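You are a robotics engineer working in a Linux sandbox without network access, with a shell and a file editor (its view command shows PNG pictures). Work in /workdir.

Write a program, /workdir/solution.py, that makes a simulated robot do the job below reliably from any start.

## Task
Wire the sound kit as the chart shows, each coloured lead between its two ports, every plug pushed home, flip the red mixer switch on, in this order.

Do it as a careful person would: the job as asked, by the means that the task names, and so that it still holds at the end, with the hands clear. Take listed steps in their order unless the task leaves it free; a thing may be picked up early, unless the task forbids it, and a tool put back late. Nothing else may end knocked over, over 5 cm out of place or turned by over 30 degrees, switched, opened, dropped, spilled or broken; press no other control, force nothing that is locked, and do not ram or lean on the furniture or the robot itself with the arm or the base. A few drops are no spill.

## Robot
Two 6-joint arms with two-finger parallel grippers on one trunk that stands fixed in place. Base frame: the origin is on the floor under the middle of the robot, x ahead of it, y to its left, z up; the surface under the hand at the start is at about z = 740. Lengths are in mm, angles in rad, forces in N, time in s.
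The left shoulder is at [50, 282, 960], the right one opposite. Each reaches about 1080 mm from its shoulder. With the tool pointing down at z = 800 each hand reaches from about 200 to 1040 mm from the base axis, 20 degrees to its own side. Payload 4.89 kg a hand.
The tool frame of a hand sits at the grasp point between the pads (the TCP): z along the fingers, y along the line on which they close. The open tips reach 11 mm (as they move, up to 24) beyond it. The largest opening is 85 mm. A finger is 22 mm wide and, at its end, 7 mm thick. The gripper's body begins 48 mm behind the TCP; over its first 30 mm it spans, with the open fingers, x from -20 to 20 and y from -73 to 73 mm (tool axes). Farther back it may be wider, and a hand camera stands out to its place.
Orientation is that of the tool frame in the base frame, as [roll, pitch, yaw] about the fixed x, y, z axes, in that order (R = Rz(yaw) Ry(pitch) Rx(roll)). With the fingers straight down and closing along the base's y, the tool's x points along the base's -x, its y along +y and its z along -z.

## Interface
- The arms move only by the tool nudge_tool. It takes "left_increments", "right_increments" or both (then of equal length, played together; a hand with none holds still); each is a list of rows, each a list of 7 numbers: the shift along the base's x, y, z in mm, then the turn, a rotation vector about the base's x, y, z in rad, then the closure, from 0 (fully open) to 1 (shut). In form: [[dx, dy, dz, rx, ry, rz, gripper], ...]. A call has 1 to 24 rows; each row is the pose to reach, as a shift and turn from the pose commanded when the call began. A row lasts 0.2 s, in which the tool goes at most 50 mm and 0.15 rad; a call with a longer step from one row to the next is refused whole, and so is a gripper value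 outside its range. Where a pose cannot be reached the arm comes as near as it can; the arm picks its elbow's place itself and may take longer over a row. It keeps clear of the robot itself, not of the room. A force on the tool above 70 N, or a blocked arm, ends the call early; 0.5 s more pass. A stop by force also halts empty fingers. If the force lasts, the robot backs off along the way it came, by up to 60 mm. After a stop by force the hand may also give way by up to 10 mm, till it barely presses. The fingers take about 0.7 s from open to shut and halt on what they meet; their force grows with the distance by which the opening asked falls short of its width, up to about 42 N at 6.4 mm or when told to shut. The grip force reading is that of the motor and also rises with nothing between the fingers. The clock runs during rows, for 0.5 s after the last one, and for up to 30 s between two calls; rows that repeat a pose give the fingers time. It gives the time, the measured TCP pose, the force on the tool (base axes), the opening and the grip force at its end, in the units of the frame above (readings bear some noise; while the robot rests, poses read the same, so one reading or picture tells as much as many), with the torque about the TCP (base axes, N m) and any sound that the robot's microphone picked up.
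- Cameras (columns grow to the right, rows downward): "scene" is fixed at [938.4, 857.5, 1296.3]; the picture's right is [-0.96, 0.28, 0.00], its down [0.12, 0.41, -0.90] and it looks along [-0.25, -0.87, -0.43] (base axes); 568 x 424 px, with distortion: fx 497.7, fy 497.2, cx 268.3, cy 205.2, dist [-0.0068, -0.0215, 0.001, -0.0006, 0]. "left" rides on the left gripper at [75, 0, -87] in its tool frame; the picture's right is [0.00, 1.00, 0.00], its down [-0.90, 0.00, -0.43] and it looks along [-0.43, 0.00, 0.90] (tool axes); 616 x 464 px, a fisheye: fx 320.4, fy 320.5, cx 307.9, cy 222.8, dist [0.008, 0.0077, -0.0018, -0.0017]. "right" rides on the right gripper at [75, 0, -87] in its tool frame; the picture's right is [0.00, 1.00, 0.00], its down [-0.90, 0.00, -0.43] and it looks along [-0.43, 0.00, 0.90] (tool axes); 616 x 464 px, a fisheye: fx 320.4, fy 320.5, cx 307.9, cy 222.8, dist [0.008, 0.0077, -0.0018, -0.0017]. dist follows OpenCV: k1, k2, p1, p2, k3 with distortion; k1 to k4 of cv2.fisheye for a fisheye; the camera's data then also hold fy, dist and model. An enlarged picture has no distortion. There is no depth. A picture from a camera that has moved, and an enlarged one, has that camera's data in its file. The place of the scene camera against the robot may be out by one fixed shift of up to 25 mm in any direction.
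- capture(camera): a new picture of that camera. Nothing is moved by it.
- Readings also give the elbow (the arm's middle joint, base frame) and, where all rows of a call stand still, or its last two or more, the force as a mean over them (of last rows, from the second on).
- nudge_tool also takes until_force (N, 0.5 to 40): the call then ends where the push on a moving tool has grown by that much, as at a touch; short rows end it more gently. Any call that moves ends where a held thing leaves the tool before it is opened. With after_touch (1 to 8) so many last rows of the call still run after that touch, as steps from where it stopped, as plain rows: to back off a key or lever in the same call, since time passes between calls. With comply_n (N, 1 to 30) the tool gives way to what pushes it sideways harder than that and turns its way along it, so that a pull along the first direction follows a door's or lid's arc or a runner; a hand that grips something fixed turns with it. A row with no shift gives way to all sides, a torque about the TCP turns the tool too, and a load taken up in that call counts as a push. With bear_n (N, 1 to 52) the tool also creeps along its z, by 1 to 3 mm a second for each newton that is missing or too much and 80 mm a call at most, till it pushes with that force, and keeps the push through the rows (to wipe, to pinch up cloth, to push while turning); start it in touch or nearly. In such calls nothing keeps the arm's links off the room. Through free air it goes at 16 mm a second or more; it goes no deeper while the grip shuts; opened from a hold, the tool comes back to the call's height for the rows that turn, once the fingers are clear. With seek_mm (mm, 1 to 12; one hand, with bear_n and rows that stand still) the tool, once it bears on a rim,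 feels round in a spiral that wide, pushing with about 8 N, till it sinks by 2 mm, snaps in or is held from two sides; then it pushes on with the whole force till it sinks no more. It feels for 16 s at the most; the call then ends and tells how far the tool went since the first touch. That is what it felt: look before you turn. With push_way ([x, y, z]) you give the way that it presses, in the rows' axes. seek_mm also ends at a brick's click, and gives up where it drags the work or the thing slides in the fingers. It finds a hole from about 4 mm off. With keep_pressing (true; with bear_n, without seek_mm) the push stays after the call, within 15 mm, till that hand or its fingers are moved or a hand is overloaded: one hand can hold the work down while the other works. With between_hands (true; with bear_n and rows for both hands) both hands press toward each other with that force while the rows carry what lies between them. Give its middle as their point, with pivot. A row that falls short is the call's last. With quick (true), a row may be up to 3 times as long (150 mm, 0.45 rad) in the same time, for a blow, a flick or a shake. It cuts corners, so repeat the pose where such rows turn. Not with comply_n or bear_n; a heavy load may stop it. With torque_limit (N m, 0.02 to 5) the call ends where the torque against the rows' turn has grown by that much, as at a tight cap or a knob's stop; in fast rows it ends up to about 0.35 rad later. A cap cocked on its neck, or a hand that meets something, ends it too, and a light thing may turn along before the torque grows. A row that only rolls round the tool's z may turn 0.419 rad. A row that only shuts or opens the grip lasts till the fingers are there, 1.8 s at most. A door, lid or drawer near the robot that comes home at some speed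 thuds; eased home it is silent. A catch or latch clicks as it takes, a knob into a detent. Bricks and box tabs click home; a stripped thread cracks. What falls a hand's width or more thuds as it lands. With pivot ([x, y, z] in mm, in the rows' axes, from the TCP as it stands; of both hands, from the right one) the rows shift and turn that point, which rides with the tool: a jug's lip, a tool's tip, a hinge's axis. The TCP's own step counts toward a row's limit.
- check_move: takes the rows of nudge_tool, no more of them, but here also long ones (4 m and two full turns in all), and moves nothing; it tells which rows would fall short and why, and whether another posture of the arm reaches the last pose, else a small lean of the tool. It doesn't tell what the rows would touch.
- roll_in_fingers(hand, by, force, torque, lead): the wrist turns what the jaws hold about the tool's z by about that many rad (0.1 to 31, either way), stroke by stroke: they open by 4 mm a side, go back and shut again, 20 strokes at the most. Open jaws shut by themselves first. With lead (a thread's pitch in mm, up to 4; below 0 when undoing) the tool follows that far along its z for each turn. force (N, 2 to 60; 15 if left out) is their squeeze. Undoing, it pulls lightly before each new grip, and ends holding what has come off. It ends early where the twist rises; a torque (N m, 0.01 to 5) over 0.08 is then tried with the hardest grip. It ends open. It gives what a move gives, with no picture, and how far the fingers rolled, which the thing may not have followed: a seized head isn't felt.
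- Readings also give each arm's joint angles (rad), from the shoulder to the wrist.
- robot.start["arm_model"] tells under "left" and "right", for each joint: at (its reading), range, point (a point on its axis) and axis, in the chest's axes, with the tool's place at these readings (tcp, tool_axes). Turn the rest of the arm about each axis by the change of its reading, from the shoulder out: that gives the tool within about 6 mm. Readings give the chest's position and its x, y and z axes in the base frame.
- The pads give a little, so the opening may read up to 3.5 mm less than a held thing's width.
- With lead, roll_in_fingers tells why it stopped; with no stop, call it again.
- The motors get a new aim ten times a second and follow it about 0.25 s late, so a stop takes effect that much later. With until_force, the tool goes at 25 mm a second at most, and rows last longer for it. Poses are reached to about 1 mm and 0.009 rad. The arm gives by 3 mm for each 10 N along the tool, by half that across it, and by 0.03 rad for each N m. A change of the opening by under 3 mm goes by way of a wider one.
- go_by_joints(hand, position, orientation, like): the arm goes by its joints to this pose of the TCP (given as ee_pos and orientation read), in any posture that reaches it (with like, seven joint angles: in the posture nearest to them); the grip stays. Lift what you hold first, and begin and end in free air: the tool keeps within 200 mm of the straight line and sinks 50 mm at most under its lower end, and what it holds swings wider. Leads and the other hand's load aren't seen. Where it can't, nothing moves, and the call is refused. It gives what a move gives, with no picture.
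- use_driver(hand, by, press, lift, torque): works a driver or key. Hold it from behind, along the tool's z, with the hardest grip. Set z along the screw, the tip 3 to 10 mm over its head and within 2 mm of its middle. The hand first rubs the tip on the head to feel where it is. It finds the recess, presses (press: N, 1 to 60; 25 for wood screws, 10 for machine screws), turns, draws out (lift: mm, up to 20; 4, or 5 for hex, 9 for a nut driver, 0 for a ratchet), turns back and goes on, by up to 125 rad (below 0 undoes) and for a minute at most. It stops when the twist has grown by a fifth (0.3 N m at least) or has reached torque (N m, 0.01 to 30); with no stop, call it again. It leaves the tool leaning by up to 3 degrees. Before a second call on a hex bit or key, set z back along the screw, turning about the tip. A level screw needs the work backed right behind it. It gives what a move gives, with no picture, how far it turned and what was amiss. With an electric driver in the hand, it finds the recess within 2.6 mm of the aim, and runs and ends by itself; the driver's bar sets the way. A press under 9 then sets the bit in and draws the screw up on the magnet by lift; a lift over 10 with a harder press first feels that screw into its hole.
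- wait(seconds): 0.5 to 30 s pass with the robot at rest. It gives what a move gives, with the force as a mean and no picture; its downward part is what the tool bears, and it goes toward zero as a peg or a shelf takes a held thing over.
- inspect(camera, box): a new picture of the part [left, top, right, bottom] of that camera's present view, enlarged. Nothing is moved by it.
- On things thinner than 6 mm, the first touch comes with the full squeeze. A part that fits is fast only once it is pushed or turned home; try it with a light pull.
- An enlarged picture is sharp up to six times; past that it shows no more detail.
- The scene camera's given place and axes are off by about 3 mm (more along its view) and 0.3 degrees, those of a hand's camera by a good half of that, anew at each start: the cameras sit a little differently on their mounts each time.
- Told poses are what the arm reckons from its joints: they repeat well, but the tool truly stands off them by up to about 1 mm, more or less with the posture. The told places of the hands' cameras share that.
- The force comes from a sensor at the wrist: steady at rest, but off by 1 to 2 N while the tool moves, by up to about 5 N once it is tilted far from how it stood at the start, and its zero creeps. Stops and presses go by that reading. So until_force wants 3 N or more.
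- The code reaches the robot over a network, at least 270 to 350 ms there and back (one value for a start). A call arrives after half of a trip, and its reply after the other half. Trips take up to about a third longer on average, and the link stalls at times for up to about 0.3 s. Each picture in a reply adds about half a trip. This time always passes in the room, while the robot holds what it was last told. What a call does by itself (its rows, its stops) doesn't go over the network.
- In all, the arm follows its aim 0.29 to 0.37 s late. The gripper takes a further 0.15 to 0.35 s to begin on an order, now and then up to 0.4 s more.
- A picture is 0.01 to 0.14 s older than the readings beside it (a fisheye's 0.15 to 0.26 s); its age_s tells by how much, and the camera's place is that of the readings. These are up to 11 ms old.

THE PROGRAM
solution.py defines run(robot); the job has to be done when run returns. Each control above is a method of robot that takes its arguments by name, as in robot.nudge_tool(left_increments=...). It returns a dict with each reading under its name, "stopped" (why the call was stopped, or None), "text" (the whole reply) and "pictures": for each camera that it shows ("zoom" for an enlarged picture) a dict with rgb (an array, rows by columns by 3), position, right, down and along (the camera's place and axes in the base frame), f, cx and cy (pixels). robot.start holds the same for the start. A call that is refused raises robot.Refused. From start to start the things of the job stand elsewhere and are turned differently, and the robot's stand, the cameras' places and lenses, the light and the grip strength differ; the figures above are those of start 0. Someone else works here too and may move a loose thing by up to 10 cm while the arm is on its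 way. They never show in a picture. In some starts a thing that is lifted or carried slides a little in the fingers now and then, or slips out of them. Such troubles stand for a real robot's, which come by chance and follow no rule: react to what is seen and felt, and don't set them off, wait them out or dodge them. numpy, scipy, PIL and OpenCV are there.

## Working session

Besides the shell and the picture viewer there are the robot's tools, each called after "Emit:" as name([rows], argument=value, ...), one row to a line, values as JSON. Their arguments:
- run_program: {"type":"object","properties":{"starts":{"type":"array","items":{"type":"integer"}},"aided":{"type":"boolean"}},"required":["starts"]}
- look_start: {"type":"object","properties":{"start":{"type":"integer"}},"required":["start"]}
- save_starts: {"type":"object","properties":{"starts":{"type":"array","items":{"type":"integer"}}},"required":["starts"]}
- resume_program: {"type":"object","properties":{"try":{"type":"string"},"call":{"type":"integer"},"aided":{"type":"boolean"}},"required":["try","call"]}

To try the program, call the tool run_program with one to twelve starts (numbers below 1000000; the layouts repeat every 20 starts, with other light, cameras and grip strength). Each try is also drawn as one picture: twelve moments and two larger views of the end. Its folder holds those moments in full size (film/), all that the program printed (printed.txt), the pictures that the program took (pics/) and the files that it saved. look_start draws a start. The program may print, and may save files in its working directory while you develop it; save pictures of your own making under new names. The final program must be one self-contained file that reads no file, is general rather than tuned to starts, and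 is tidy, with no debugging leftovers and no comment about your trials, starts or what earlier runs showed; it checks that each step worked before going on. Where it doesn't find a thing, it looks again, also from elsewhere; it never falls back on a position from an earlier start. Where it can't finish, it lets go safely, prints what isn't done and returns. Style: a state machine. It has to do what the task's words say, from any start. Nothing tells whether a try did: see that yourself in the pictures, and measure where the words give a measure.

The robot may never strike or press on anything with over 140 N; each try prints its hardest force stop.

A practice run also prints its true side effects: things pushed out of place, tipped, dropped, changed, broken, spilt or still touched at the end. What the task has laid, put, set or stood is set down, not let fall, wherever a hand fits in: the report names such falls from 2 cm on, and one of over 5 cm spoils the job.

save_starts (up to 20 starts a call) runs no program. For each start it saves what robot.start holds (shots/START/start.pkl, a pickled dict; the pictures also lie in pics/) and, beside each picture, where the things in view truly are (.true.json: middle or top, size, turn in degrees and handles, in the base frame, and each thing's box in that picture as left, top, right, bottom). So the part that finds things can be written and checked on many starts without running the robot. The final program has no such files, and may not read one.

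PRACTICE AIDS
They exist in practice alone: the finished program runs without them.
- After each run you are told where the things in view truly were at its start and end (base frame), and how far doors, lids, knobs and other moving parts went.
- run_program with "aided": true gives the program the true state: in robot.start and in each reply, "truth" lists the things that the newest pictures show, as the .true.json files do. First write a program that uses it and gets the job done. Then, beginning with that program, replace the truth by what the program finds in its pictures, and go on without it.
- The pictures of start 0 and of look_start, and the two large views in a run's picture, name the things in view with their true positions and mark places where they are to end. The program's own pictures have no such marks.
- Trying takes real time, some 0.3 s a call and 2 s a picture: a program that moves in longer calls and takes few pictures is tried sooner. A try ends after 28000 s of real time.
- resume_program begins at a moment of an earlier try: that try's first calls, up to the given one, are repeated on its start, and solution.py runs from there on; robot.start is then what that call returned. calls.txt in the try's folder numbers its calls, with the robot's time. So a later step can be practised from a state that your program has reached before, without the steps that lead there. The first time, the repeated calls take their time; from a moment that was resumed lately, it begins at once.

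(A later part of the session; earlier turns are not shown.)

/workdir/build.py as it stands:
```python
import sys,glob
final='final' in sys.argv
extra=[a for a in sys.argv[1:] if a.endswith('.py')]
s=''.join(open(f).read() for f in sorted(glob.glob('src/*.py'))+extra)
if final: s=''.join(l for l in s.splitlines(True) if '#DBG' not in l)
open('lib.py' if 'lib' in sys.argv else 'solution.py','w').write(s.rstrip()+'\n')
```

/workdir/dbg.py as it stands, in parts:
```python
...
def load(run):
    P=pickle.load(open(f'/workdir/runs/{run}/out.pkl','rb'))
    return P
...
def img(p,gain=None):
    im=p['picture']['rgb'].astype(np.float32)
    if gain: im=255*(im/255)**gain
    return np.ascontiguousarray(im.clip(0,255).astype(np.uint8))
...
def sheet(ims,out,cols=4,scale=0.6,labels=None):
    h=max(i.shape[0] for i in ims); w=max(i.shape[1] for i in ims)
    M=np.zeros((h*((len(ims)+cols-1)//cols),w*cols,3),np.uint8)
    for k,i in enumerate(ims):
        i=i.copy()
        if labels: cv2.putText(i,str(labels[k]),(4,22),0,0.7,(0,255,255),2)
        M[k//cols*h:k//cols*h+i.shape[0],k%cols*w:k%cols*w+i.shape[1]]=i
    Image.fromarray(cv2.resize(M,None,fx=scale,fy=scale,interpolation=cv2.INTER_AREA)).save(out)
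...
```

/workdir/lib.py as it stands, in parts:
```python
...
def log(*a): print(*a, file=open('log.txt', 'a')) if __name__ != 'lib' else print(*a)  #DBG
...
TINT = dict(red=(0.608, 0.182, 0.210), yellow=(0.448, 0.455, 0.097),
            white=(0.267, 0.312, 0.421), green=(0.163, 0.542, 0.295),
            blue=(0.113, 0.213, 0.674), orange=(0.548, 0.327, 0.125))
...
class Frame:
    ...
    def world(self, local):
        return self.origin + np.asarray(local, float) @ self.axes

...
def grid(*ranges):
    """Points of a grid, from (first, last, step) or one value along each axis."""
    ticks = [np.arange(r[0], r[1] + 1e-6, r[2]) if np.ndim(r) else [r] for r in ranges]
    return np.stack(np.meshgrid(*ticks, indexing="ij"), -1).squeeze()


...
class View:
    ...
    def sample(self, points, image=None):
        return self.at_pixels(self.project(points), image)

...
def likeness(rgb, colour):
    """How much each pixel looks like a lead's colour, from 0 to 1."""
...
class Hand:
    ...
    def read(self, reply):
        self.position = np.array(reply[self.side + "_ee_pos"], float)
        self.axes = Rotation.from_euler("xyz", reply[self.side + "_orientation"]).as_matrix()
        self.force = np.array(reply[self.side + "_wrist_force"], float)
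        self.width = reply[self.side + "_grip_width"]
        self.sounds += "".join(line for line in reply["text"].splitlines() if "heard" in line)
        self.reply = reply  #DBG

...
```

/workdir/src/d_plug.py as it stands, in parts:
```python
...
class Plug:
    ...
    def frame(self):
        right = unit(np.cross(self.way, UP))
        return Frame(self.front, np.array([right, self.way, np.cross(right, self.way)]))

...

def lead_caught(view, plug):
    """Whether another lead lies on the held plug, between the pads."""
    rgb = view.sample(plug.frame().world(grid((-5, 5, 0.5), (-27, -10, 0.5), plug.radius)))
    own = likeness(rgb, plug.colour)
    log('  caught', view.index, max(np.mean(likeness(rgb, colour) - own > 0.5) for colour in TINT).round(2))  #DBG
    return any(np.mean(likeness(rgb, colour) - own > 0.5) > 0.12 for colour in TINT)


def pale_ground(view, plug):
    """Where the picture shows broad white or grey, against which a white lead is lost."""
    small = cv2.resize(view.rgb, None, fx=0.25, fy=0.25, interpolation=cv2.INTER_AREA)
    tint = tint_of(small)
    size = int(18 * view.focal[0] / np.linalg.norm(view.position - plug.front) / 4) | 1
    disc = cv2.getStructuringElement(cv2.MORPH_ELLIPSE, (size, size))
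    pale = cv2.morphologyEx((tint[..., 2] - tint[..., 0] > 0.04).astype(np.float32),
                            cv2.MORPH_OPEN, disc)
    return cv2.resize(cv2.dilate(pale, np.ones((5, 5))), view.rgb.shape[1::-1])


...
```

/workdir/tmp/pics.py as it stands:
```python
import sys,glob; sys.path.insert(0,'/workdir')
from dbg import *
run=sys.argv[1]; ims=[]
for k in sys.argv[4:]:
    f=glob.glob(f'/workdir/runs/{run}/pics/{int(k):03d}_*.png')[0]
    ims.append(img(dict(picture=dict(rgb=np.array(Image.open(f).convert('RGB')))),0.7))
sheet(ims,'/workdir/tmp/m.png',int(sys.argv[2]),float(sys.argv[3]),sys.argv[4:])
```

View /workdir/tmp/m.png

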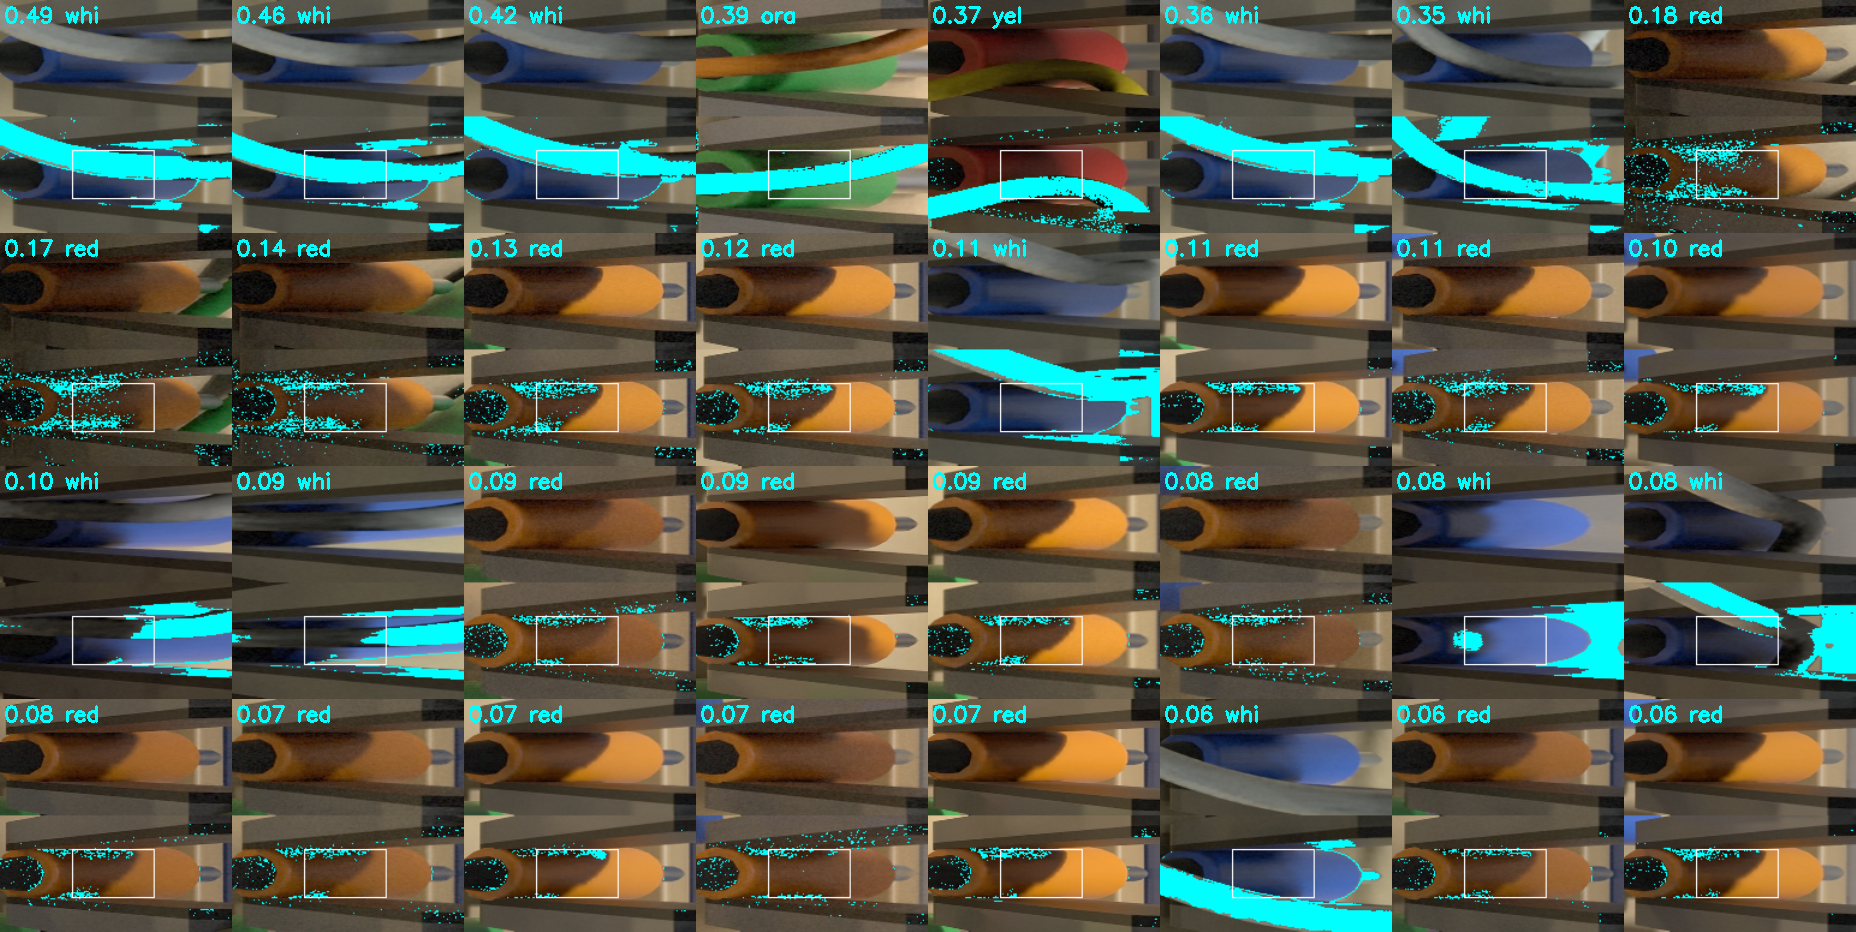

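```bash
cd /workdir && cat > tmp/caught_an2.py <<'E'
import sys; sys.path.insert(0,'/workdir')
from dbg import *
D=pickle.load(open('/workdir/tmp/caught.pkl','rb'))
X=np.arange(-12,12.01,0.25); Y=np.arange(-42,6.01,0.25)
def score(d,half,y0,y1,blur,op):
    rgb=d['rgb'].astype(np.float32)[np.ix_(abs(X)<=half,(Y>=y0)&(Y<=y1))]
    if blur: rgb=cv2.blur(rgb,(blur,blur))
    own=likeness(rgb,d['colour']); sc={}
    for c in TINT:
        m=likeness(rgb,c)-own>0.5
        if op: m=ndimage.binary_opening(m,np.ones((op,op)))
        sc[c]=m.mean()
    c=max(sc,key=sc.get); return sc[c],c
for par in [(5,-27,-10,0,0),(5,-27,-10,5,0),(5,-27,-10,5,7),(5,-27,-10,5,9),(5,-27,-10,7,9),(5,-27,-6,5,9),(5,-27,-3,5,9)]:
    R=sorted([(*score(d,*par),d) for d in D],key=lambda r:-r[0])
    print(par)
    print('   ',' | '.join(f"{s:.2f} {c[:3]}/{d['colour'][:3]} {d['run'][1:3]}s{d['run'][9:]}#{d['i']}" for s,c,d in R[:20] if s>0.01))
E
python3 tmp/caught_an2.py
```

```text
(5, -27, -10, 0, 0)
    0.49 whi/blu 18s2#111 | 0.46 whi/blu 18s2#139 | 0.42 whi/blu 18s2#125 | 0.39 ora/gre 22s3#116 | 0.37 yel/red 17s14#64 | 0.36 whi/blu 18s2#118 | 0.35 whi/blu 18s2#132 | 0.18 red/ora 24s48202#19 | 0.17 red/ora 24s48202#31 | 0.14 red/ora 24s48202#25 | 0.13 red/ora 24s48202#13 | 0.12 red/ora 24s48202#37 | 0.11 whi/blu 18s2#105 | 0.11 red/ora 22s5#13 | 0.11 red/ora 24s48202#43 | 0.10 red/ora 22s1#24 | 0.10 whi/blu 18s9#102 | 0.09 whi/blu 18s2#98 | 0.09 red/ora 21s24775#13 | 0.09 red/ora 22s14#13
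(5, -27, -10, 5, 0)
    0.53 whi/blu 18s2#111 | 0.48 whi/blu 18s2#139 | 0.47 whi/blu 18s2#125 | 0.41 whi/blu 18s2#118 | 0.37 ora/gre 22s3#116 | 0.35 whi/blu 18s2#132 | 0.34 yel/red 17s14#64 | 0.14 whi/blu 18s2#105 | 0.14 red/ora 24s48202#19 | 0.13 red/ora 24s48202#31 | 0.11 whi/blu 18s2#98 | 0.10 whi/blu 17s9#105 | 0.10 red/ora 24s48202#25 | 0.10 whi/blu 18s9#102 | 0.10 red/ora 24s48202#13 | 0.09 whi/blu 22s5#111 | 0.09 red/ora 24s48202#37 | 0.08 whi/blu 18s9#109 | 0.08 whi/blu 18s2#138 | 0.08 red/ora 24s48202#43
(5, -27, -10, 5, 7)
    0.53 whi/blu 18s2#111 | 0.48 whi/blu 18s2#139 | 0.47 whi/blu 18s2#125 | 0.39 whi/blu 18s2#118 | 0.37 ora/gre 22s3#116 | 0.35 whi/blu 18s2#132 | 0.34 yel/red 17s14#64 | 0.06 whi/blu 22s5#117 | 0.06 whi/blu 18s2#105 | 0.06 red/ora 24s48202#19 | 0.05 whi/blu 17s9#105 | 0.04 whi/blu 18s2#138 | 0.04 whi/blu 18s9#102 | 0.03 whi/yel 22s4#70 | 0.03 red/ora 22s1#24 | 0.03 whi/blu 18s2#98 | 0.03 whi/yel 22s4#69 | 0.02 whi/blu 18s2#145 | 0.02 whi/blu 18s2#124 | 0.02 red/ora 24s48202#13
(5, -27, -10, 5, 9)
    0.53 whi/blu 18s2#111 | 0.48 whi/blu 18s2#139 | 0.47 whi/blu 18s2#125 | 0.38 whi/blu 18s2#118 | 0.37 ora/gre 22s3#116 | 0.34 whi/blu 18s2#132 | 0.34 yel/red 17s14#64 | 0.06 whi/blu 22s5#117 | 0.03 whi/blu 18s9#102 | 0.03 whi/blu 17s9#105 | 0.03 whi/blu 18s2#105 | 0.03 red/ora 22s1#24
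(5, -27, -10, 7, 9)
    0.55 whi/blu 18s2#111 | 0.49 whi/blu 18s2#125 | 0.48 whi/blu 18s2#139 | 0.43 whi/blu 18s2#118 | 0.36 ora/gre 22s3#116 | 0.34 whi/blu 18s2#132 | 0.31 yel/red 17s14#64 | 0.12 whi/blu 18s2#105 | 0.06 whi/blu 22s5#117 | 0.03 whi/blu 17s9#105
(5, -27, -6, 5, 9)
    0.52 whi/blu 18s2#111 | 0.49 whi/blu 18s2#125 | 0.46 whi/blu 18s2#139 | 0.40 whi/blu 18s2#118 | 0.37 ora/gre 22s3#116 | 0.34 yel/red 17s14#64 | 0.33 whi/blu 18s2#132 | 0.11 whi/blu 18s9#102 | 0.10 whi/blu 18s2#105 | 0.08 whi/blu 18s2#98 | 0.08 whi/blu 18s2#145 | 0.05 whi/blu 22s5#117 | 0.05 whi/yel 22s4#69 | 0.04 whi/blu 18s2#151 | 0.03 whi/blu 17s9#105 | 0.02 red/ora 22s1#24
(5, -27, -3, 5, 9)
    0.51 whi/blu 18s2#111 | 0.48 whi/blu 18s2#125 | 0.44 whi/blu 18s2#139 | 0.42 whi/blu 18s2#118 | 0.37 ora/gre 22s3#116 | 0.33 yel/red 17s14#64 | 0.33 whi/blu 18s2#132 | 0.14 whi/blu 18s9#102 | 0.13 whi/blu 18s2#105 | 0.12 whi/blu 18s2#145 | 0.11 whi/blu 18s2#98 | 0.08 whi/blu 18s2#151 | 0.06 whi/yel 22s4#69 | 0.04 whi/blu 22s5#117 | 0.02 whi/blu 17s9#105 | 0.02 red/ora 22s1#24
```

```bash
cd /workdir && python3 - <<'E'
s=open('src/d_plug.py').read()
a=s.index('def lead_caught'); b=s.index('def pale_ground')
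s=s[:a]+'''def lead_caught(view, plug):
    """Whether another lead lies on the held plug: a solid band of its colour, not just grain."""
    top = plug.frame().world(grid((-5, 5, 0.25), (-27, -5, 0.25), plug.radius))
    rgb = cv2.blur(view.sample(top), (5, 5))
    own = likeness(rgb, plug.colour)
    bands = [ndimage.binary_opening(likeness(rgb, colour) - own > 0.5, np.ones((9, 9)))
             for colour in TINT]
    log('  caught', view.index, max(band.mean() for band in bands).round(2))  #DBG
    return any(band.mean() > 0.12 for band in bands)


'''+s[b:]
open('src/d_plug.py','w').write(s)
E
python3 build.py lib; python3 build.py
cat > tmp/ends_pics.py <<'E'
import sys,glob,os; sys.path.insert(0,'/workdir')
from dbg import *
runs=sorted(glob.glob(f'/workdir/runs/{sys.argv[1]}_*'))
rows=[];labels=[]
for r in runs:
    fs=sorted(glob.glob(r+'/pics/*_zoom.png'))
    sizes=[Image.open(f).size for f in fs]
    import json
    F=[round(json.load(open(f[:-4]+'.json'))['f']) for f in fs[-12:]]
    print(os.path.basename(r),len(fs),F)
E
python3 tmp/ends_pics.py 023
```

```text
023_start105518 76 [624, 1040, 1040, 1365, 511, 509, 511, 511, 802, 809, 802, 808]
023_start233345 76 [621, 1041, 1041, 1366, 510, 510, 510, 510, 802, 807, 802, 807]
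023_start31337 78 [623, 1038, 1038, 1365, 510, 510, 510, 511, 802, 807, 802, 806]
023_start390011 76 [623, 1039, 1039, 1365, 511, 511, 511, 511, 802, 808, 802, 808]
023_start412708 77 [625, 1039, 1039, 1364, 511, 512, 513, 513, 802, 809, 801, 808]
023_start48202 96 [624, 1037, 1037, 1364, 511, 512, 512, 512, 802, 809, 801, 808]
023_start567894 76 [624, 1041, 1041, 1364, 512, 510, 512, 512, 802, 808, 801, 808]
023_start640000 78 [1038, 1364, 512, 511, 512, 512, 801, 809, 801, 808, 791, 784]
023_start758129 76 [626, 1038, 1038, 1364, 512, 512, 513, 513, 799, 810, 800, 810]
023_start77763 76 [621, 1044, 1044, 1366, 509, 509, 510, 509, 802, 806, 802, 807]
023_start871156 76 [622, 1040, 1040, 1365, 510, 511, 510, 509, 802, 806, 802, 808]
023_start999983 77 [625, 1038, 1038, 1364, 512, 512, 513, 512, 802, 809, 801, 809]
```

```bash
cd /workdir && cat > tmp/ends_pics.py <<'E'
"""ends_pics.py RUNPREFIX: closing close-ups from pics/ (final builds) -> tmp/ends0.png, ends1.png"""
import sys,glob,os,json; sys.path.insert(0,'/workdir')
from dbg import *
runs=sorted(glob.glob(f'/workdir/runs/{sys.argv[1]}_*'))
rows=[];labels=[]
for r in runs:
    fs=sorted(glob.glob(r+'/pics/*_zoom.png'))
    F=[round(json.load(open(f[:-4]+'.json'))['f']) for f in fs]
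    k=len(fs)
    while 760<F[k-1]<850: k-=1
    sw=fs[k:]; cw=[f for f,x in zip(fs[:k],F) if 490<x<530][-4:][::-1]
    print(os.path.basename(r),len(fs),len(sw),F[k-6:k])
    for j,f in enumerate(cw+[sw[0],sw[-2]]):
        im=img(dict(picture=dict(rgb=np.array(Image.open(f).convert('RGB')))),0.6)[::-1,::-1]; h,w=im.shape[:2]
        im=im[int(h*0.18):int(h*0.78)] if j<4 else im[int(h*0.2):int(h*0.8)]
        rows.append(cv2.resize(np.ascontiguousarray(im),(300,180),interpolation=cv2.INTER_AREA)); labels.append(r.split('start')[1] if j==0 else '')
n=36
for i in range(0,len(rows),n): sheet(rows[i:i+n],f'/workdir/tmp/ends{i//n}.png',6,1.0,labels[i:i+n])
E
python3 tmp/ends_pics.py 023; tail -22 runs/023_start640000/calls.txt; ls runs/023_start640000/pics | tail -14
```

```text
023_start105518 76 4 [1040, 1365, 511, 509, 511, 511]
023_start233345 76 4 [1041, 1366, 510, 510, 510, 510]
023_start31337 78 4 [1038, 1365, 510, 510, 510, 511]
023_start390011 76 4 [1039, 1365, 511, 511, 511, 511]
023_start412708 77 4 [1039, 1364, 511, 512, 513, 513]
023_start48202 96 4 [1037, 1364, 511, 512, 512, 512]
023_start567894 76 4 [1041, 1364, 512, 510, 512, 512]
023_start640000 78 6 [1038, 1364, 512, 511, 512, 512]
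023_start758129 76 4 [1038, 1364, 512, 512, 513, 513]
023_start77763 76 4 [1044, 1366, 509, 509, 510, 509]
023_start871156 76 4 [1040, 1365, 510, 511, 510, 509]
023_start999983 77 4 [1038, 1364, 512, 512, 513, 512]
320 728.2 s inspect
321 731.0 s nudge_tool
322 731.5 s inspect
323 734.4 s nudge_tool
324 734.8 s inspect
325 737.4 s nudge_tool
326 737.8 s inspect
327 740.8 s nudge_tool
328 745.9 s nudge_tool
329 747.7 s nudge_tool
330 750.1 s nudge_tool
331 750.5 s inspect
332 753.0 s nudge_tool
333 753.4 s inspect
334 756.6 s nudge_tool
335 761.8 s nudge_tool
336 763.6 s nudge_tool
337 766.0 s nudge_tool
338 766.4 s inspect
339 769.0 s nudge_tool
340 769.4 s inspect
341 772.8 s nudge_tool
368_zoom.json
368_zoom.png
371_zoom.json
371_zoom.png
373_zoom.json
373_zoom.png
378_zoom.json
378_zoom.png
380_zoom.json
380_zoom.png
385_zoom.json
385_zoom.png
387_zoom.json
387_zoom.png
```

View /workdir/tmp/ends0.png

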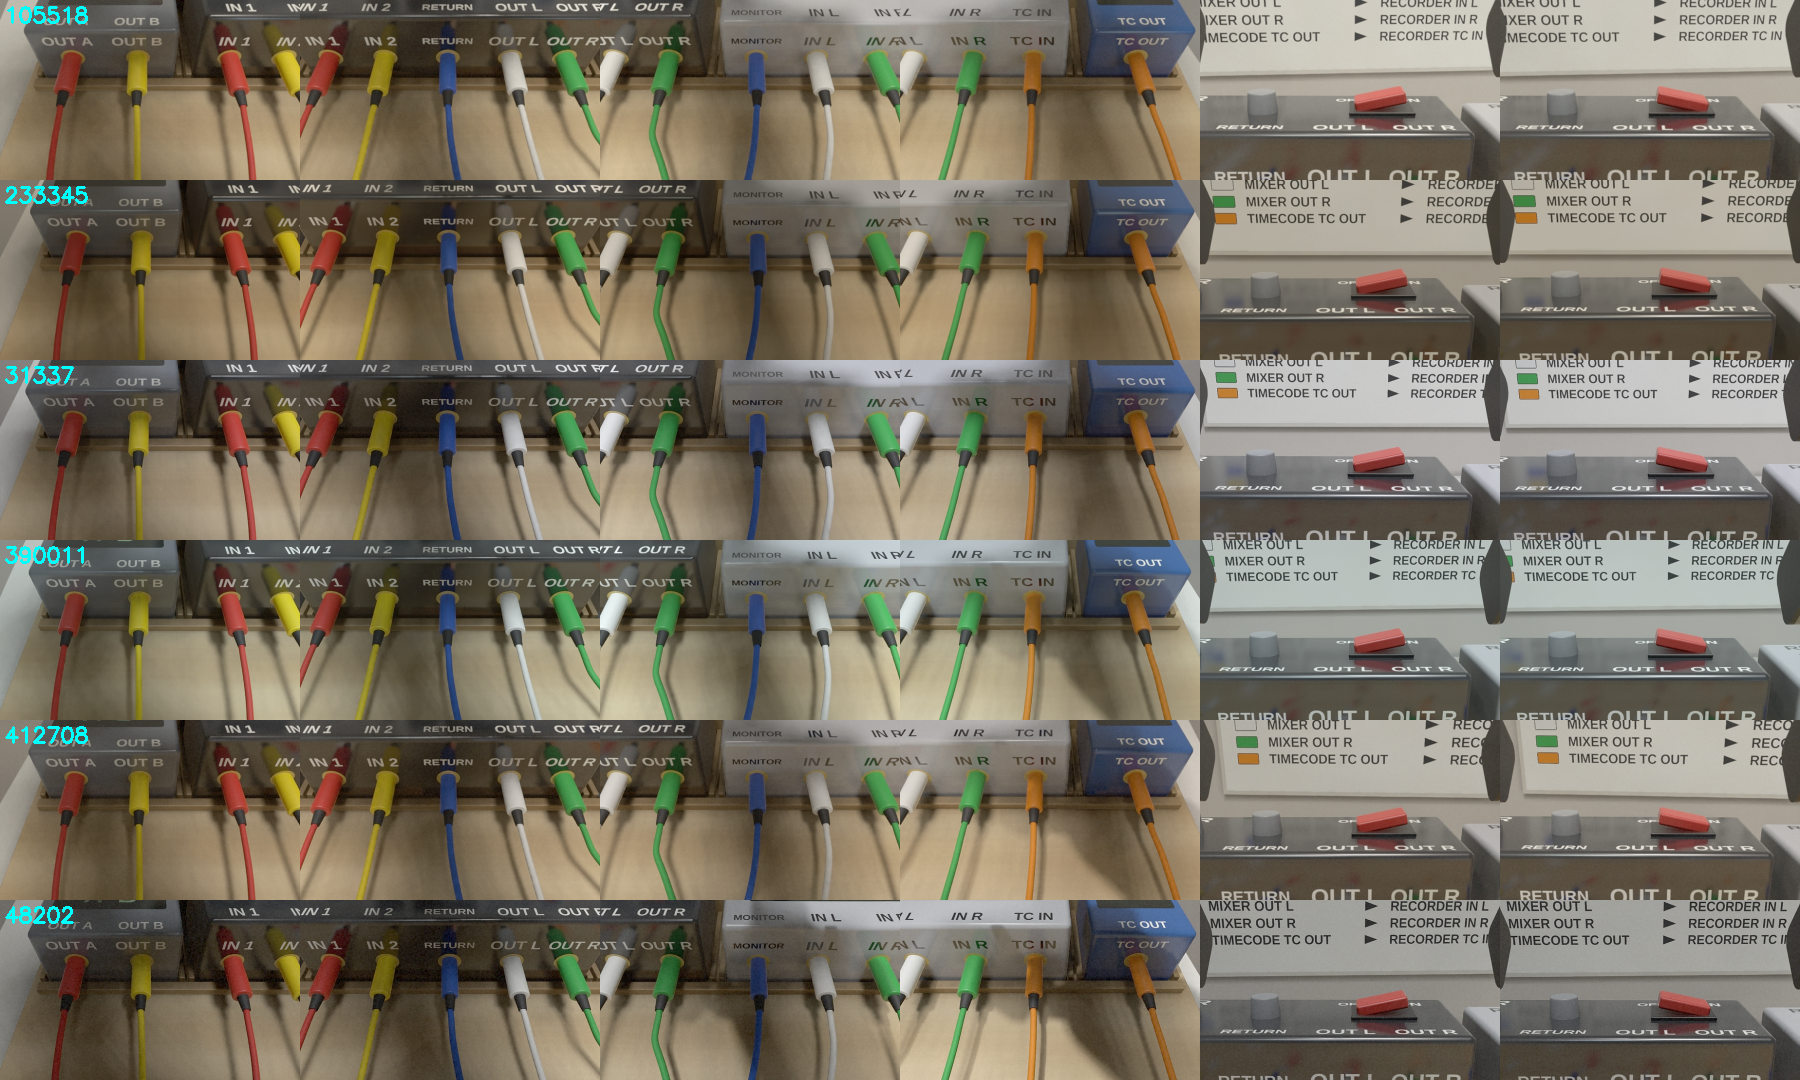

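View /workdir/tmp/ends1.png

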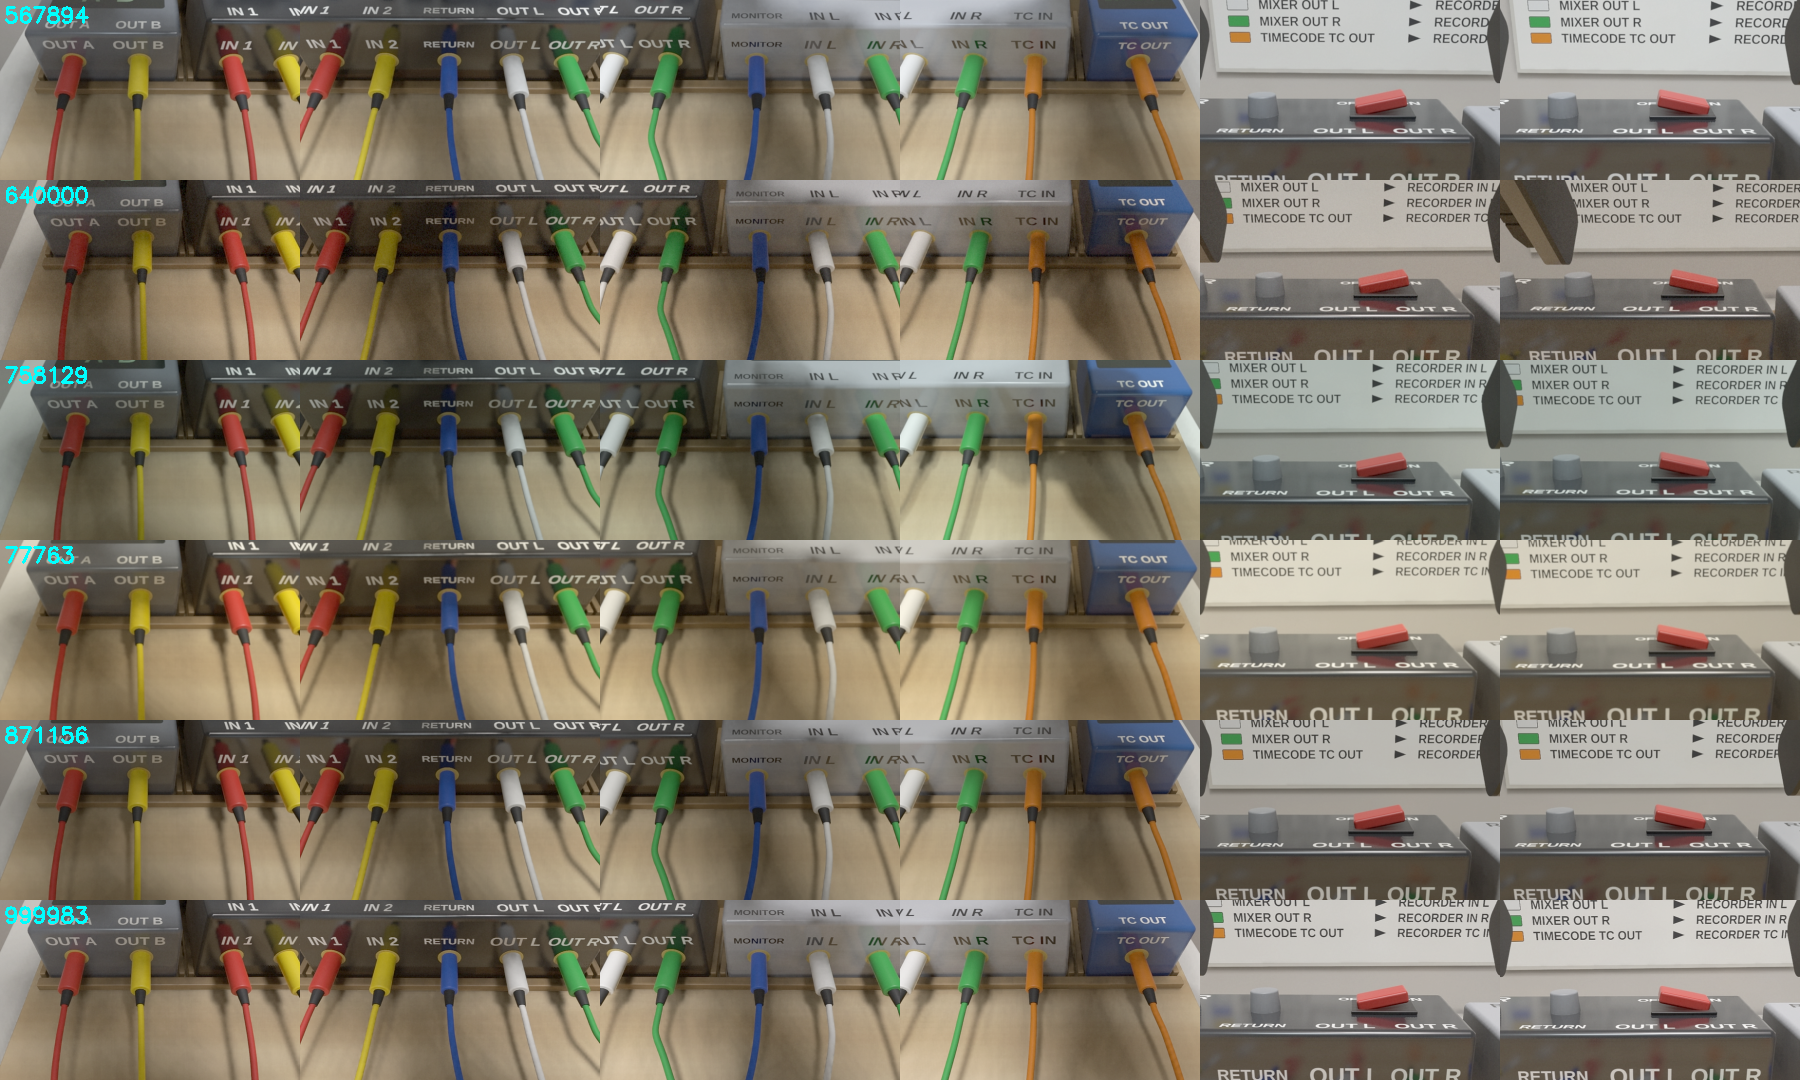

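```bash
cd /workdir && python3 tmp/pics.py 023_start640000 6 0.6 371 373 378 380 385 387; grep -H -A0 rocker runs/02[0124]_*/log.txt | awk '{print $1,$3,$NF}' | sed 's/runs.//; s/.log.txt://' | awk '{a[$1]=a[$1]" "$2":"$3} END{for(k in a)print k,a[k]}' | sort; grep -h press runs/02[0124]_*/log.txt
```

```text
--  --: --: --: --: --: --: --: --: --: --: --: --: --: --: --: --: --: --: --: --: --: --: --: --: --: --: --: --: --: --: --: --: --: --: --: --: --: --: --: --: --: --: --: --: --: --: --: --: --: --: --: --: --:
020_start1020  4919:0.137 4508:-0.222
020_start10209  4649:0.155 4321:-0.21
020_start11234  5063:0.133 4600:-0.241
020_start12257  4739:0.142 4407:-0.231
020_start2041  4830:0.14 4569:-0.229
020_start3062  4686:0.148 4358:-0.22
020_start4083  4949:0.137 4642:-0.234
020_start5104  4504:0.122 3960:-0.196
020_start6125  4591:0.164 4345:-0.212
020_start7146  4755:0.152 4569:-0.23
020_start8167  4943:0.135 4692:-0.229
020_start9188  4795:0.143 4304:-0.23
021_start20310  5084:0.13 4671:-0.239
021_start21451  4745:0.148 4417:-0.217
021_start22592  4906:0.156 4485:-0.226
021_start23633  4566:0.153 4227:-0.216
021_start24775  4920:0.142 4639:-0.235
021_start25816  4797:0.143 4564:-0.231
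021_start26958  4945:0.15 4567:-0.225
021_start27099  4702:0.159 4423:-0.217
022_start1  4735:0.142 4388:-0.216
022_start14  5054:0.138 4755:-0.237
022_start3  5150:0.148 4849:-0.234
022_start4  5028:0.145 4792:-0.232
022_start5  4878:0.151 4495:-0.221
022_start6  4893:0.153 4747:-0.234
024_start48202  4791:0.14 4432:-0.227
  press [0.3 0.4 1.5] [ 1.1 -0.5  0.9] heard: click
  press [-0.1 -0.3  1.1] [-0.3 -0.5  2.1] heard: click
  press [ 0.2 -0.3  2.2] [-0.8  0.6  2.9] heard: click
  press [-0.3 -0.1  1.2] [0.6 0.7 1.6] heard: click
  press [0.1 0.  1.6] [-0.1 -0.8  1.2] heard: click
  press [0.3 0.5 1.4] [ 0.7 -1.4  1.8] heard: click
  press [-0.  -0.1  1.8] [0.6 0.5 0.9] heard: click
  press [-0.  -0.   0.5] [-0.2 -0.4  2.3] heard: click
  press [ 0.  -0.1  1.1] [ 1.8 -0.6  1.5] heard: click
  press [0.1 0.1 1.9] [-0.1 -1.3  3.1] heard: click
  press [0.2 0.1 1. ] [ 0.7 -0.2  0.9] heard: click
  press [-0.2  0.3  1.4] [-0.9 -1.5  0.9] heard: click
  press [-0.2 -0.1  1.3] [0.8 0.2 2.7] heard: click
  press [-0.1  0.3  1.8] [ 0.1 -0.7  1.4] heard: click
  press [-2.5 -2.7  0.9] [-1.4 -1.7  0.6] heard: click
  press [0.  0.4 1.4] [ 0.1 -0.3  2.6] heard: click
  press [ 0.5 -0.1  1.6] [-0.5 -0.8  3. ] heard: click
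  press [0.2 0.4 1.8] [-0.6  0.3  1.3] heard: click
  press [0.1 0.2 1.6] [-0.3  1.3  0.7] heard: click
  press [-0.2 -0.1  1.1] [ 0.2 -0.9  1.3] heard: click
  press [-0.5 -0.6  1.3] [-0.5 -1.1  2.8] heard: click
  press [-0.  -0.1  1.9] [-0.5 -0.4  1. ] heard: click
  press [-0.1 -0.2  1.7] [ 0.4 -0.8  1.4] heard: click
  press [0.1 0.1 1.4] [-0.1 -1.7  1.6] heard: click
  press [-0.2 -0.1  2.2] [-0.2  0.6  2.7] heard: click
  press [ 0.1 -0.2  1.4] [ 0.4 -2.   1.9] heard: click
  press [-0.2 -0.8  1.7] [-0.4 -0.6 -0.2] heard: click
```

View /workdir/tmp/m.png

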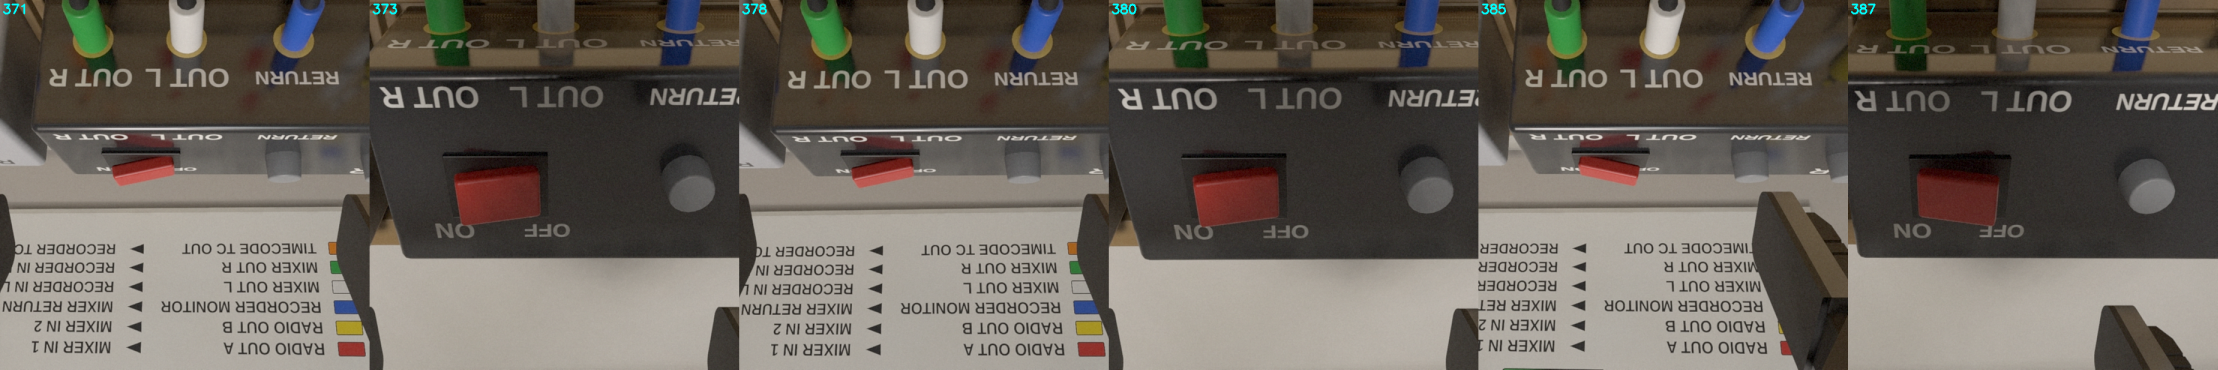

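```bash
cd /workdir; for r in runs/023_*; do echo $r $(tail -8 $r/calls.txt | head -3 | awk '{print $2}' | tr '\n' ' ') $(tail -9 $r/calls.txt | head -1 | awk '{print $2}'); done; md5sum solution.py; grep -c DBG solution.py
```

```text
runs/023_start105518 743.9 749.1 750.9 740.9
runs/023_start233345 732.2 737.4 739.1 729.2
runs/023_start31337 766.5 771.7 773.4 763.6
runs/023_start390011 717.4 722.5 724.2 714.5
runs/023_start412708 728.3 733.6 735.4 725.4
runs/023_start48202 907.0 912.0 913.8 904.0
runs/023_start567894 727.9 733.0 734.8 724.9
runs/023_start640000 756.6 761.8 763.6 753.4
runs/023_start758129 736.2 741.5 743.3 733.3
runs/023_start77763 769.2 774.4 776.3 766.0
runs/023_start871156 752.4 757.6 759.4 749.5
runs/023_start999983 723.4 728.6 730.4 720.5
3e7ff7583d60fd6d88611a99cc7d87e2  solution.py
48
```

Emit:
run_program(starts=[640000,48202,31337,412708,999983])

```text
start 640000: the program ran to its end; ended at 765 s after 336 calls; force stops 0; side effects: none; picture: runs/025_start640000/film.png
truly, at the start (base frame, mm): red lead middle [701.0, 147.0, 752.0]; red plug middle [796.0, 80.0, 756.0], turned -138.0 degrees; red plug middle [757.0, 45.0, 756.0], turned -138.0 degrees; yellow lead middle [867.0, 297.0, 752.0]; yellow plug middle [962.0, 229.0, 756.0], turned -138.0 degrees; yellow plug middle [924.0, 195.0, 756.0], turned -138.0 degrees; blue lead middle [534.0, -2.0, 752.0]; blue plug middle [624.0, -64.0, 755.0], turned -138.0 degrees; blue plug middle [585.0, -99.0, 755.0], turned -138.0 degrees; white lead middle [784.0, 222.0, 752.0]; white plug middle [879.0, 155.0, 756.0], turned -138.0 degrees; white plug middle [841.0, 120.0, 756.0], turned -138.0 degrees; green lead middle [451.0, -78.0, 752.0]; green plug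 middle [546.0, -145.0, 756.0], turned -138.0 degrees; green plug middle [507.0, -179.0, 756.0], turned -138.0 degrees; orange lead middle [617.0, 72.0, 752.0]
truly, at the end (base frame, mm): red lead middle [880.0, 216.0, 767.0]; red plug middle [999.0, 173.0, 781.0], turned -138.0 degrees; red plug middle [909.0, 93.0, 781.0], turned -138.0 degrees; yellow lead middle [847.0, 186.0, 765.0]; yellow plug middle [962.0, 139.0, 781.0], turned -138.0 degrees; yellow plug middle [878.0, 65.0, 781.0], turned -138.0 degrees; blue lead middle [712.0, 61.0, 766.0]; blue plug middle [837.0, 38.0, 781.0], turned -138.0 degrees; blue plug middle [721.0, -66.0, 781.0], turned -138.0 degrees; white lead middle [679.0, 30.0, 764.0]; white plug middle [807.0, 0.0, 781.0], turned -138.0 degrees; white plug middle [692.0, -103.0, 781.0], turned -138.0 degrees; green lead middle [638.0, -8.0, 768.0]; green plug middle [775.0, -28.0, 781.0], turned -138.0 degrees; green plug middle [658.0, -133.0, 781.0], turned -138.0 degrees; orange lead middle [516.0, -111.0, 764.0]
All plugs are home and the mixer is on.

start 48202: the program ran to its end; ended at 743 s after 338 calls; force stops 0; side effects: none; picture: runs/025_start48202/film.png
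truly, at the start (base frame, mm): red lead middle [676.0, 145.0, 752.0]; red plug middle [770.0, 77.0, 756.0], turned -139.0 degrees; red plug middle [731.0, 43.0, 756.0], turned -139.0 degrees; yellow lead middle [845.0, 293.0, 752.0]; yellow plug middle [939.0, 224.0, 756.0], turned -139.0 degrees; yellow plug middle [900.0, 190.0, 756.0], turned -139.0 degrees; blue lead middle [507.0, -2.0, 752.0]; blue plug middle [596.0, -65.0, 755.0], turned -139.0 degrees; blue plug middle [557.0, -99.0, 755.0], turned -139.0 degrees; white lead middle [761.0, 219.0, 752.0]; white plug middle [855.0, 150.0, 756.0], turned -139.0 degrees; white plug middle [816.0, 116.0, 756.0], turned -139.0 degrees; green lead middle [423.0, -76.0, 752.0]; green plug middle [517.0, -144.0, 756.0], turned -139.0 degrees; green plug middle [478.0, -178.0, 756.0], turned -139.0 degrees; orange lead middle [592.0, 72.0, 752.0]
truly, at the end (base frame, mm): red lead middle [857.0, 211.0, 766.0]; red plug middle [974.0, 167.0, 781.0], turned -139.0 degrees; red plug middle [884.0, 88.0, 781.0], turned -139.0 degrees; yellow lead middle [823.0, 182.0, 765.0]; yellow plug middle [937.0, 134.0, 781.0], turned -139.0 degrees; yellow plug middle [852.0, 60.0, 781.0], turned -139.0 degrees; blue lead middle [686.0, 58.0, 766.0]; blue plug middle [811.0, 34.0, 781.0], turned -139.0 degrees; blue plug middle [693.0, -68.0, 781.0], turned -139.0 degrees; white lead middle [653.0, 29.0, 764.0]; white plug middle [780.0, -3.0, 781.0], turned -139.0 degrees; white plug middle [664.0, -104.0, 781.0], turned -139.0 degrees; green lead middle [611.0, -9.0, 768.0]; green plug middle [748.0, -31.0, 781.0], turned -139.0 degrees; green plug middle [629.0, -135.0, 781.0], turned -139.0 degrees; orange lead middle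 [489.0, -109.0, 765.0]
All plugs are home and the mixer is on.

start 31337: the program ran to its end; ended at 731 s after 331 calls; force stops 0; side effects: none; picture: runs/025_start31337/film.png
truly, at the start (base frame, mm): red lead middle [687.0, 146.0, 752.0]; red plug middle [785.0, 82.0, 756.0], turned -136.0 degrees; red plug middle [747.0, 45.0, 756.0], turned -136.0 degrees; yellow lead middle [848.0, 301.0, 752.0]; yellow plug middle [946.0, 237.0, 756.0], turned -136.0 degrees; yellow plug middle [909.0, 201.0, 756.0], turned -136.0 degrees; blue lead middle [526.0, -10.0, 752.0]; blue plug middle [618.0, -68.0, 755.0], turned -136.0 degrees; blue plug middle [581.0, -104.0, 755.0], turned -136.0 degrees; white lead middle [768.0, 223.0, 752.0]; white plug middle [865.0, 159.0, 756.0], turned -136.0 degrees; white plug middle [828.0, 123.0, 756.0], turned -136.0 degrees; green lead middle [446.0, -88.0, 752.0]; green plug middle [543.0, -152.0, 756.0], turned -136.0 degrees; green plug middle [506.0, -188.0, 756.0], turned -136.0 degrees; orange lead middle [607.0, 67.0, 752.0]
truly, at the end (base frame, mm): red lead middle [865.0, 221.0, 767.0]; red plug middle [985.0, 182.0, 781.0], turned -136.0 degrees; red plug middle [898.0, 99.0, 781.0], turned -136.0 degrees; yellow lead middle [832.0, 190.0, 765.0]; yellow plug middle [949.0, 147.0, 781.0], turned -136.0 degrees; yellow plug middle [868.0, 70.0, 781.0], turned -136.0 degrees; blue lead middle [702.0, 60.0, 766.0]; blue plug middle [828.0, 42.0, 781.0], turned -136.0 degrees; blue plug middle [716.0, -66.0, 781.0], turned -136.0 degrees; white lead middle [671.0, 29.0, 764.0]; white plug middle [799.0, 3.0, 781.0], turned -136.0 degrees; white plug middle [688.0, -104.0, 781.0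], turned -136.0 degrees; green lead middle [631.0, -11.0, 768.0]; green plug middle [769.0, -26.0, 781.0], turned -136.0 degrees; green plug middle [655.0, -136.0, 781.0], turned -136.0 degrees; orange lead middle [514.0, -117.0, 765.0]
All plugs are home and the mixer is on.

start 412708: the program ran to its end; ended at 741 s after 328 calls; force stops 0; side effects: none; picture: runs/025_start412708/film.png
truly, at the start (base frame, mm): red lead middle [648.0, 167.0, 752.0]; red plug middle [752.0, 113.0, 756.0], turned -130.0 degrees; red plug middle [718.0, 74.0, 756.0], turned -130.0 degrees; yellow lead middle [793.0, 338.0, 752.0]; yellow plug middle [897.0, 284.0, 756.0], turned -130.0 degrees; yellow plug middle [863.0, 245.0, 756.0], turned -130.0 degrees; blue lead middle [504.0, -4.0, 752.0]; blue plug middle [601.0, -52.0, 755.0], turned -130.0 degrees; blue plug middle [568.0, -92.0, 755.0], turned -130.0 degrees; white lead middle [721.0, 252.0, 752.0]; white plug middle [824.0, 199.0, 756.0], turned -130.0 degrees; white plug middle [791.0, 159.0, 756.0], turned -130.0 degrees; green lead middle [432.0, -90.0, 752.0]; green plug middle [535.0, -143.0, 756.0], turned -130.0 degrees; green plug middle [501.0, -183.0, 756.0], turned -130.0 degrees; orange lead middle [576.0, 82.0, 752.0]
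truly, at the end (base frame, mm): red lead middle [817.0, 259.0, 767.0]; red plug middle [940.0, 233.0, 781.0], turned -130.0 degrees; red plug middle [863.0, 141.0, 781.0], turned -130.0 degrees; yellow lead middle [788.0, 225.0, 765.0]; yellow plug middle [908.0, 195.0, 781.0], turned -130.0 degrees; yellow plug middle [836.0, 109.0, 781.0], turned -130.0 degrees; blue lead middle [672.0, 83.0, 767.0]; blue plug middle [798.0, 77.0, 781.0], turned -130.0 degrees; blue plug middle [698.0, -41.0, 781.0], turned -131.0 degrees; white lead middle [643.0, 48.0, 764.0]; white plug middle [773.0, 36.0, 781.0], turned -130.0 degrees; white plug middle [674.0, -82.0, 781.0], turned -130.0 degrees; green lead middle [608.0, 5.0, 768.0]; green plug middle [746.0, 4.0, 781.0], turned -130.0 degrees; green plug middle [644.0, -117.0, 781.0], turned -130.0 degrees; orange lead middle [502.0, -112.0, 765.0]
All plugs are home and the mixer is on.

start 999983: the program ran to its end; ended at 747 s after 334 calls; force stops 0; side effects: none; picture: runs/025_start999983/film.png
truly, at the start (base frame, mm): red lead middle [722.0, 254.0, 752.0]; red plug middle [817.0, 186.0, 756.0], turned -138.0 degrees; red plug middle [778.0, 151.0, 756.0], turned -138.0 degrees; yellow lead middle [889.0, 402.0, 752.0]; yellow plug middle [984.0, 335.0, 756.0], turned -138.0 degrees; yellow plug middle [946.0, 300.0, 756.0], turned -138.0 degrees; blue lead middle [555.0, 105.0, 752.0]; blue plug middle [645.0, 43.0, 755.0], turned -138.0 degrees; blue plug middle [606.0, 8.0, 755.0], turned -138.0 degrees; white lead middle [806.0, 328.0, 752.0]; white plug middle [901.0, 260.0, 756.0], turned -138.0 degrees; white plug middle [862.0, 226.0, 756.0], turned -138.0 degrees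; green lead middle [472.0, 30.0, 752.0]; green plug middle [566.0, -38.0, 756.0], turned -138.0 degrees; green plug middle [528.0, -72.0, 756.0], turned -138.0 degrees; orange lead middle [639.0, 179.0, 752.0]
truly, at the end (base frame, mm): red lead middle [902.0, 321.0, 766.0]; red plug middle [1021.0, 278.0, 781.0], turned -138.0 degrees; red plug middle [931.0, 198.0, 781.0], turned -138.0 degrees; yellow lead middle [869.0, 292.0, 765.0]; yellow plug middle [983.0, 244.0, 781.0], turned -138.0 degrees; yellow plug middle [900.0, 170.0, 781.0], turned -138.0 degrees; blue lead middle [733.0, 167.0, 767.0]; blue plug middle [858.0, 144.0, 781.0], turned -138.0 degrees; blue plug middle [742.0, 40.0, 781.0], turned -138.0 degrees; white lead middle [701.0, 137.0, 764.0]; white plug middle [828.0, 106.0, 781.0], turned -138.0 degrees; white plug middle [713.0, 4.0, 781.0], turned -138.0 degrees; green lead middle [660.0, 99.0, 768.0]; green plug middle [797.0, 78.0, 781.0], turned -138.0 degrees; green plug middle [678.0, -27.0, 781.0], turned -138.0 degrees; orange lead middle [539.0, -2.0, 765.0]
All plugs are home and the mixer is on.
```

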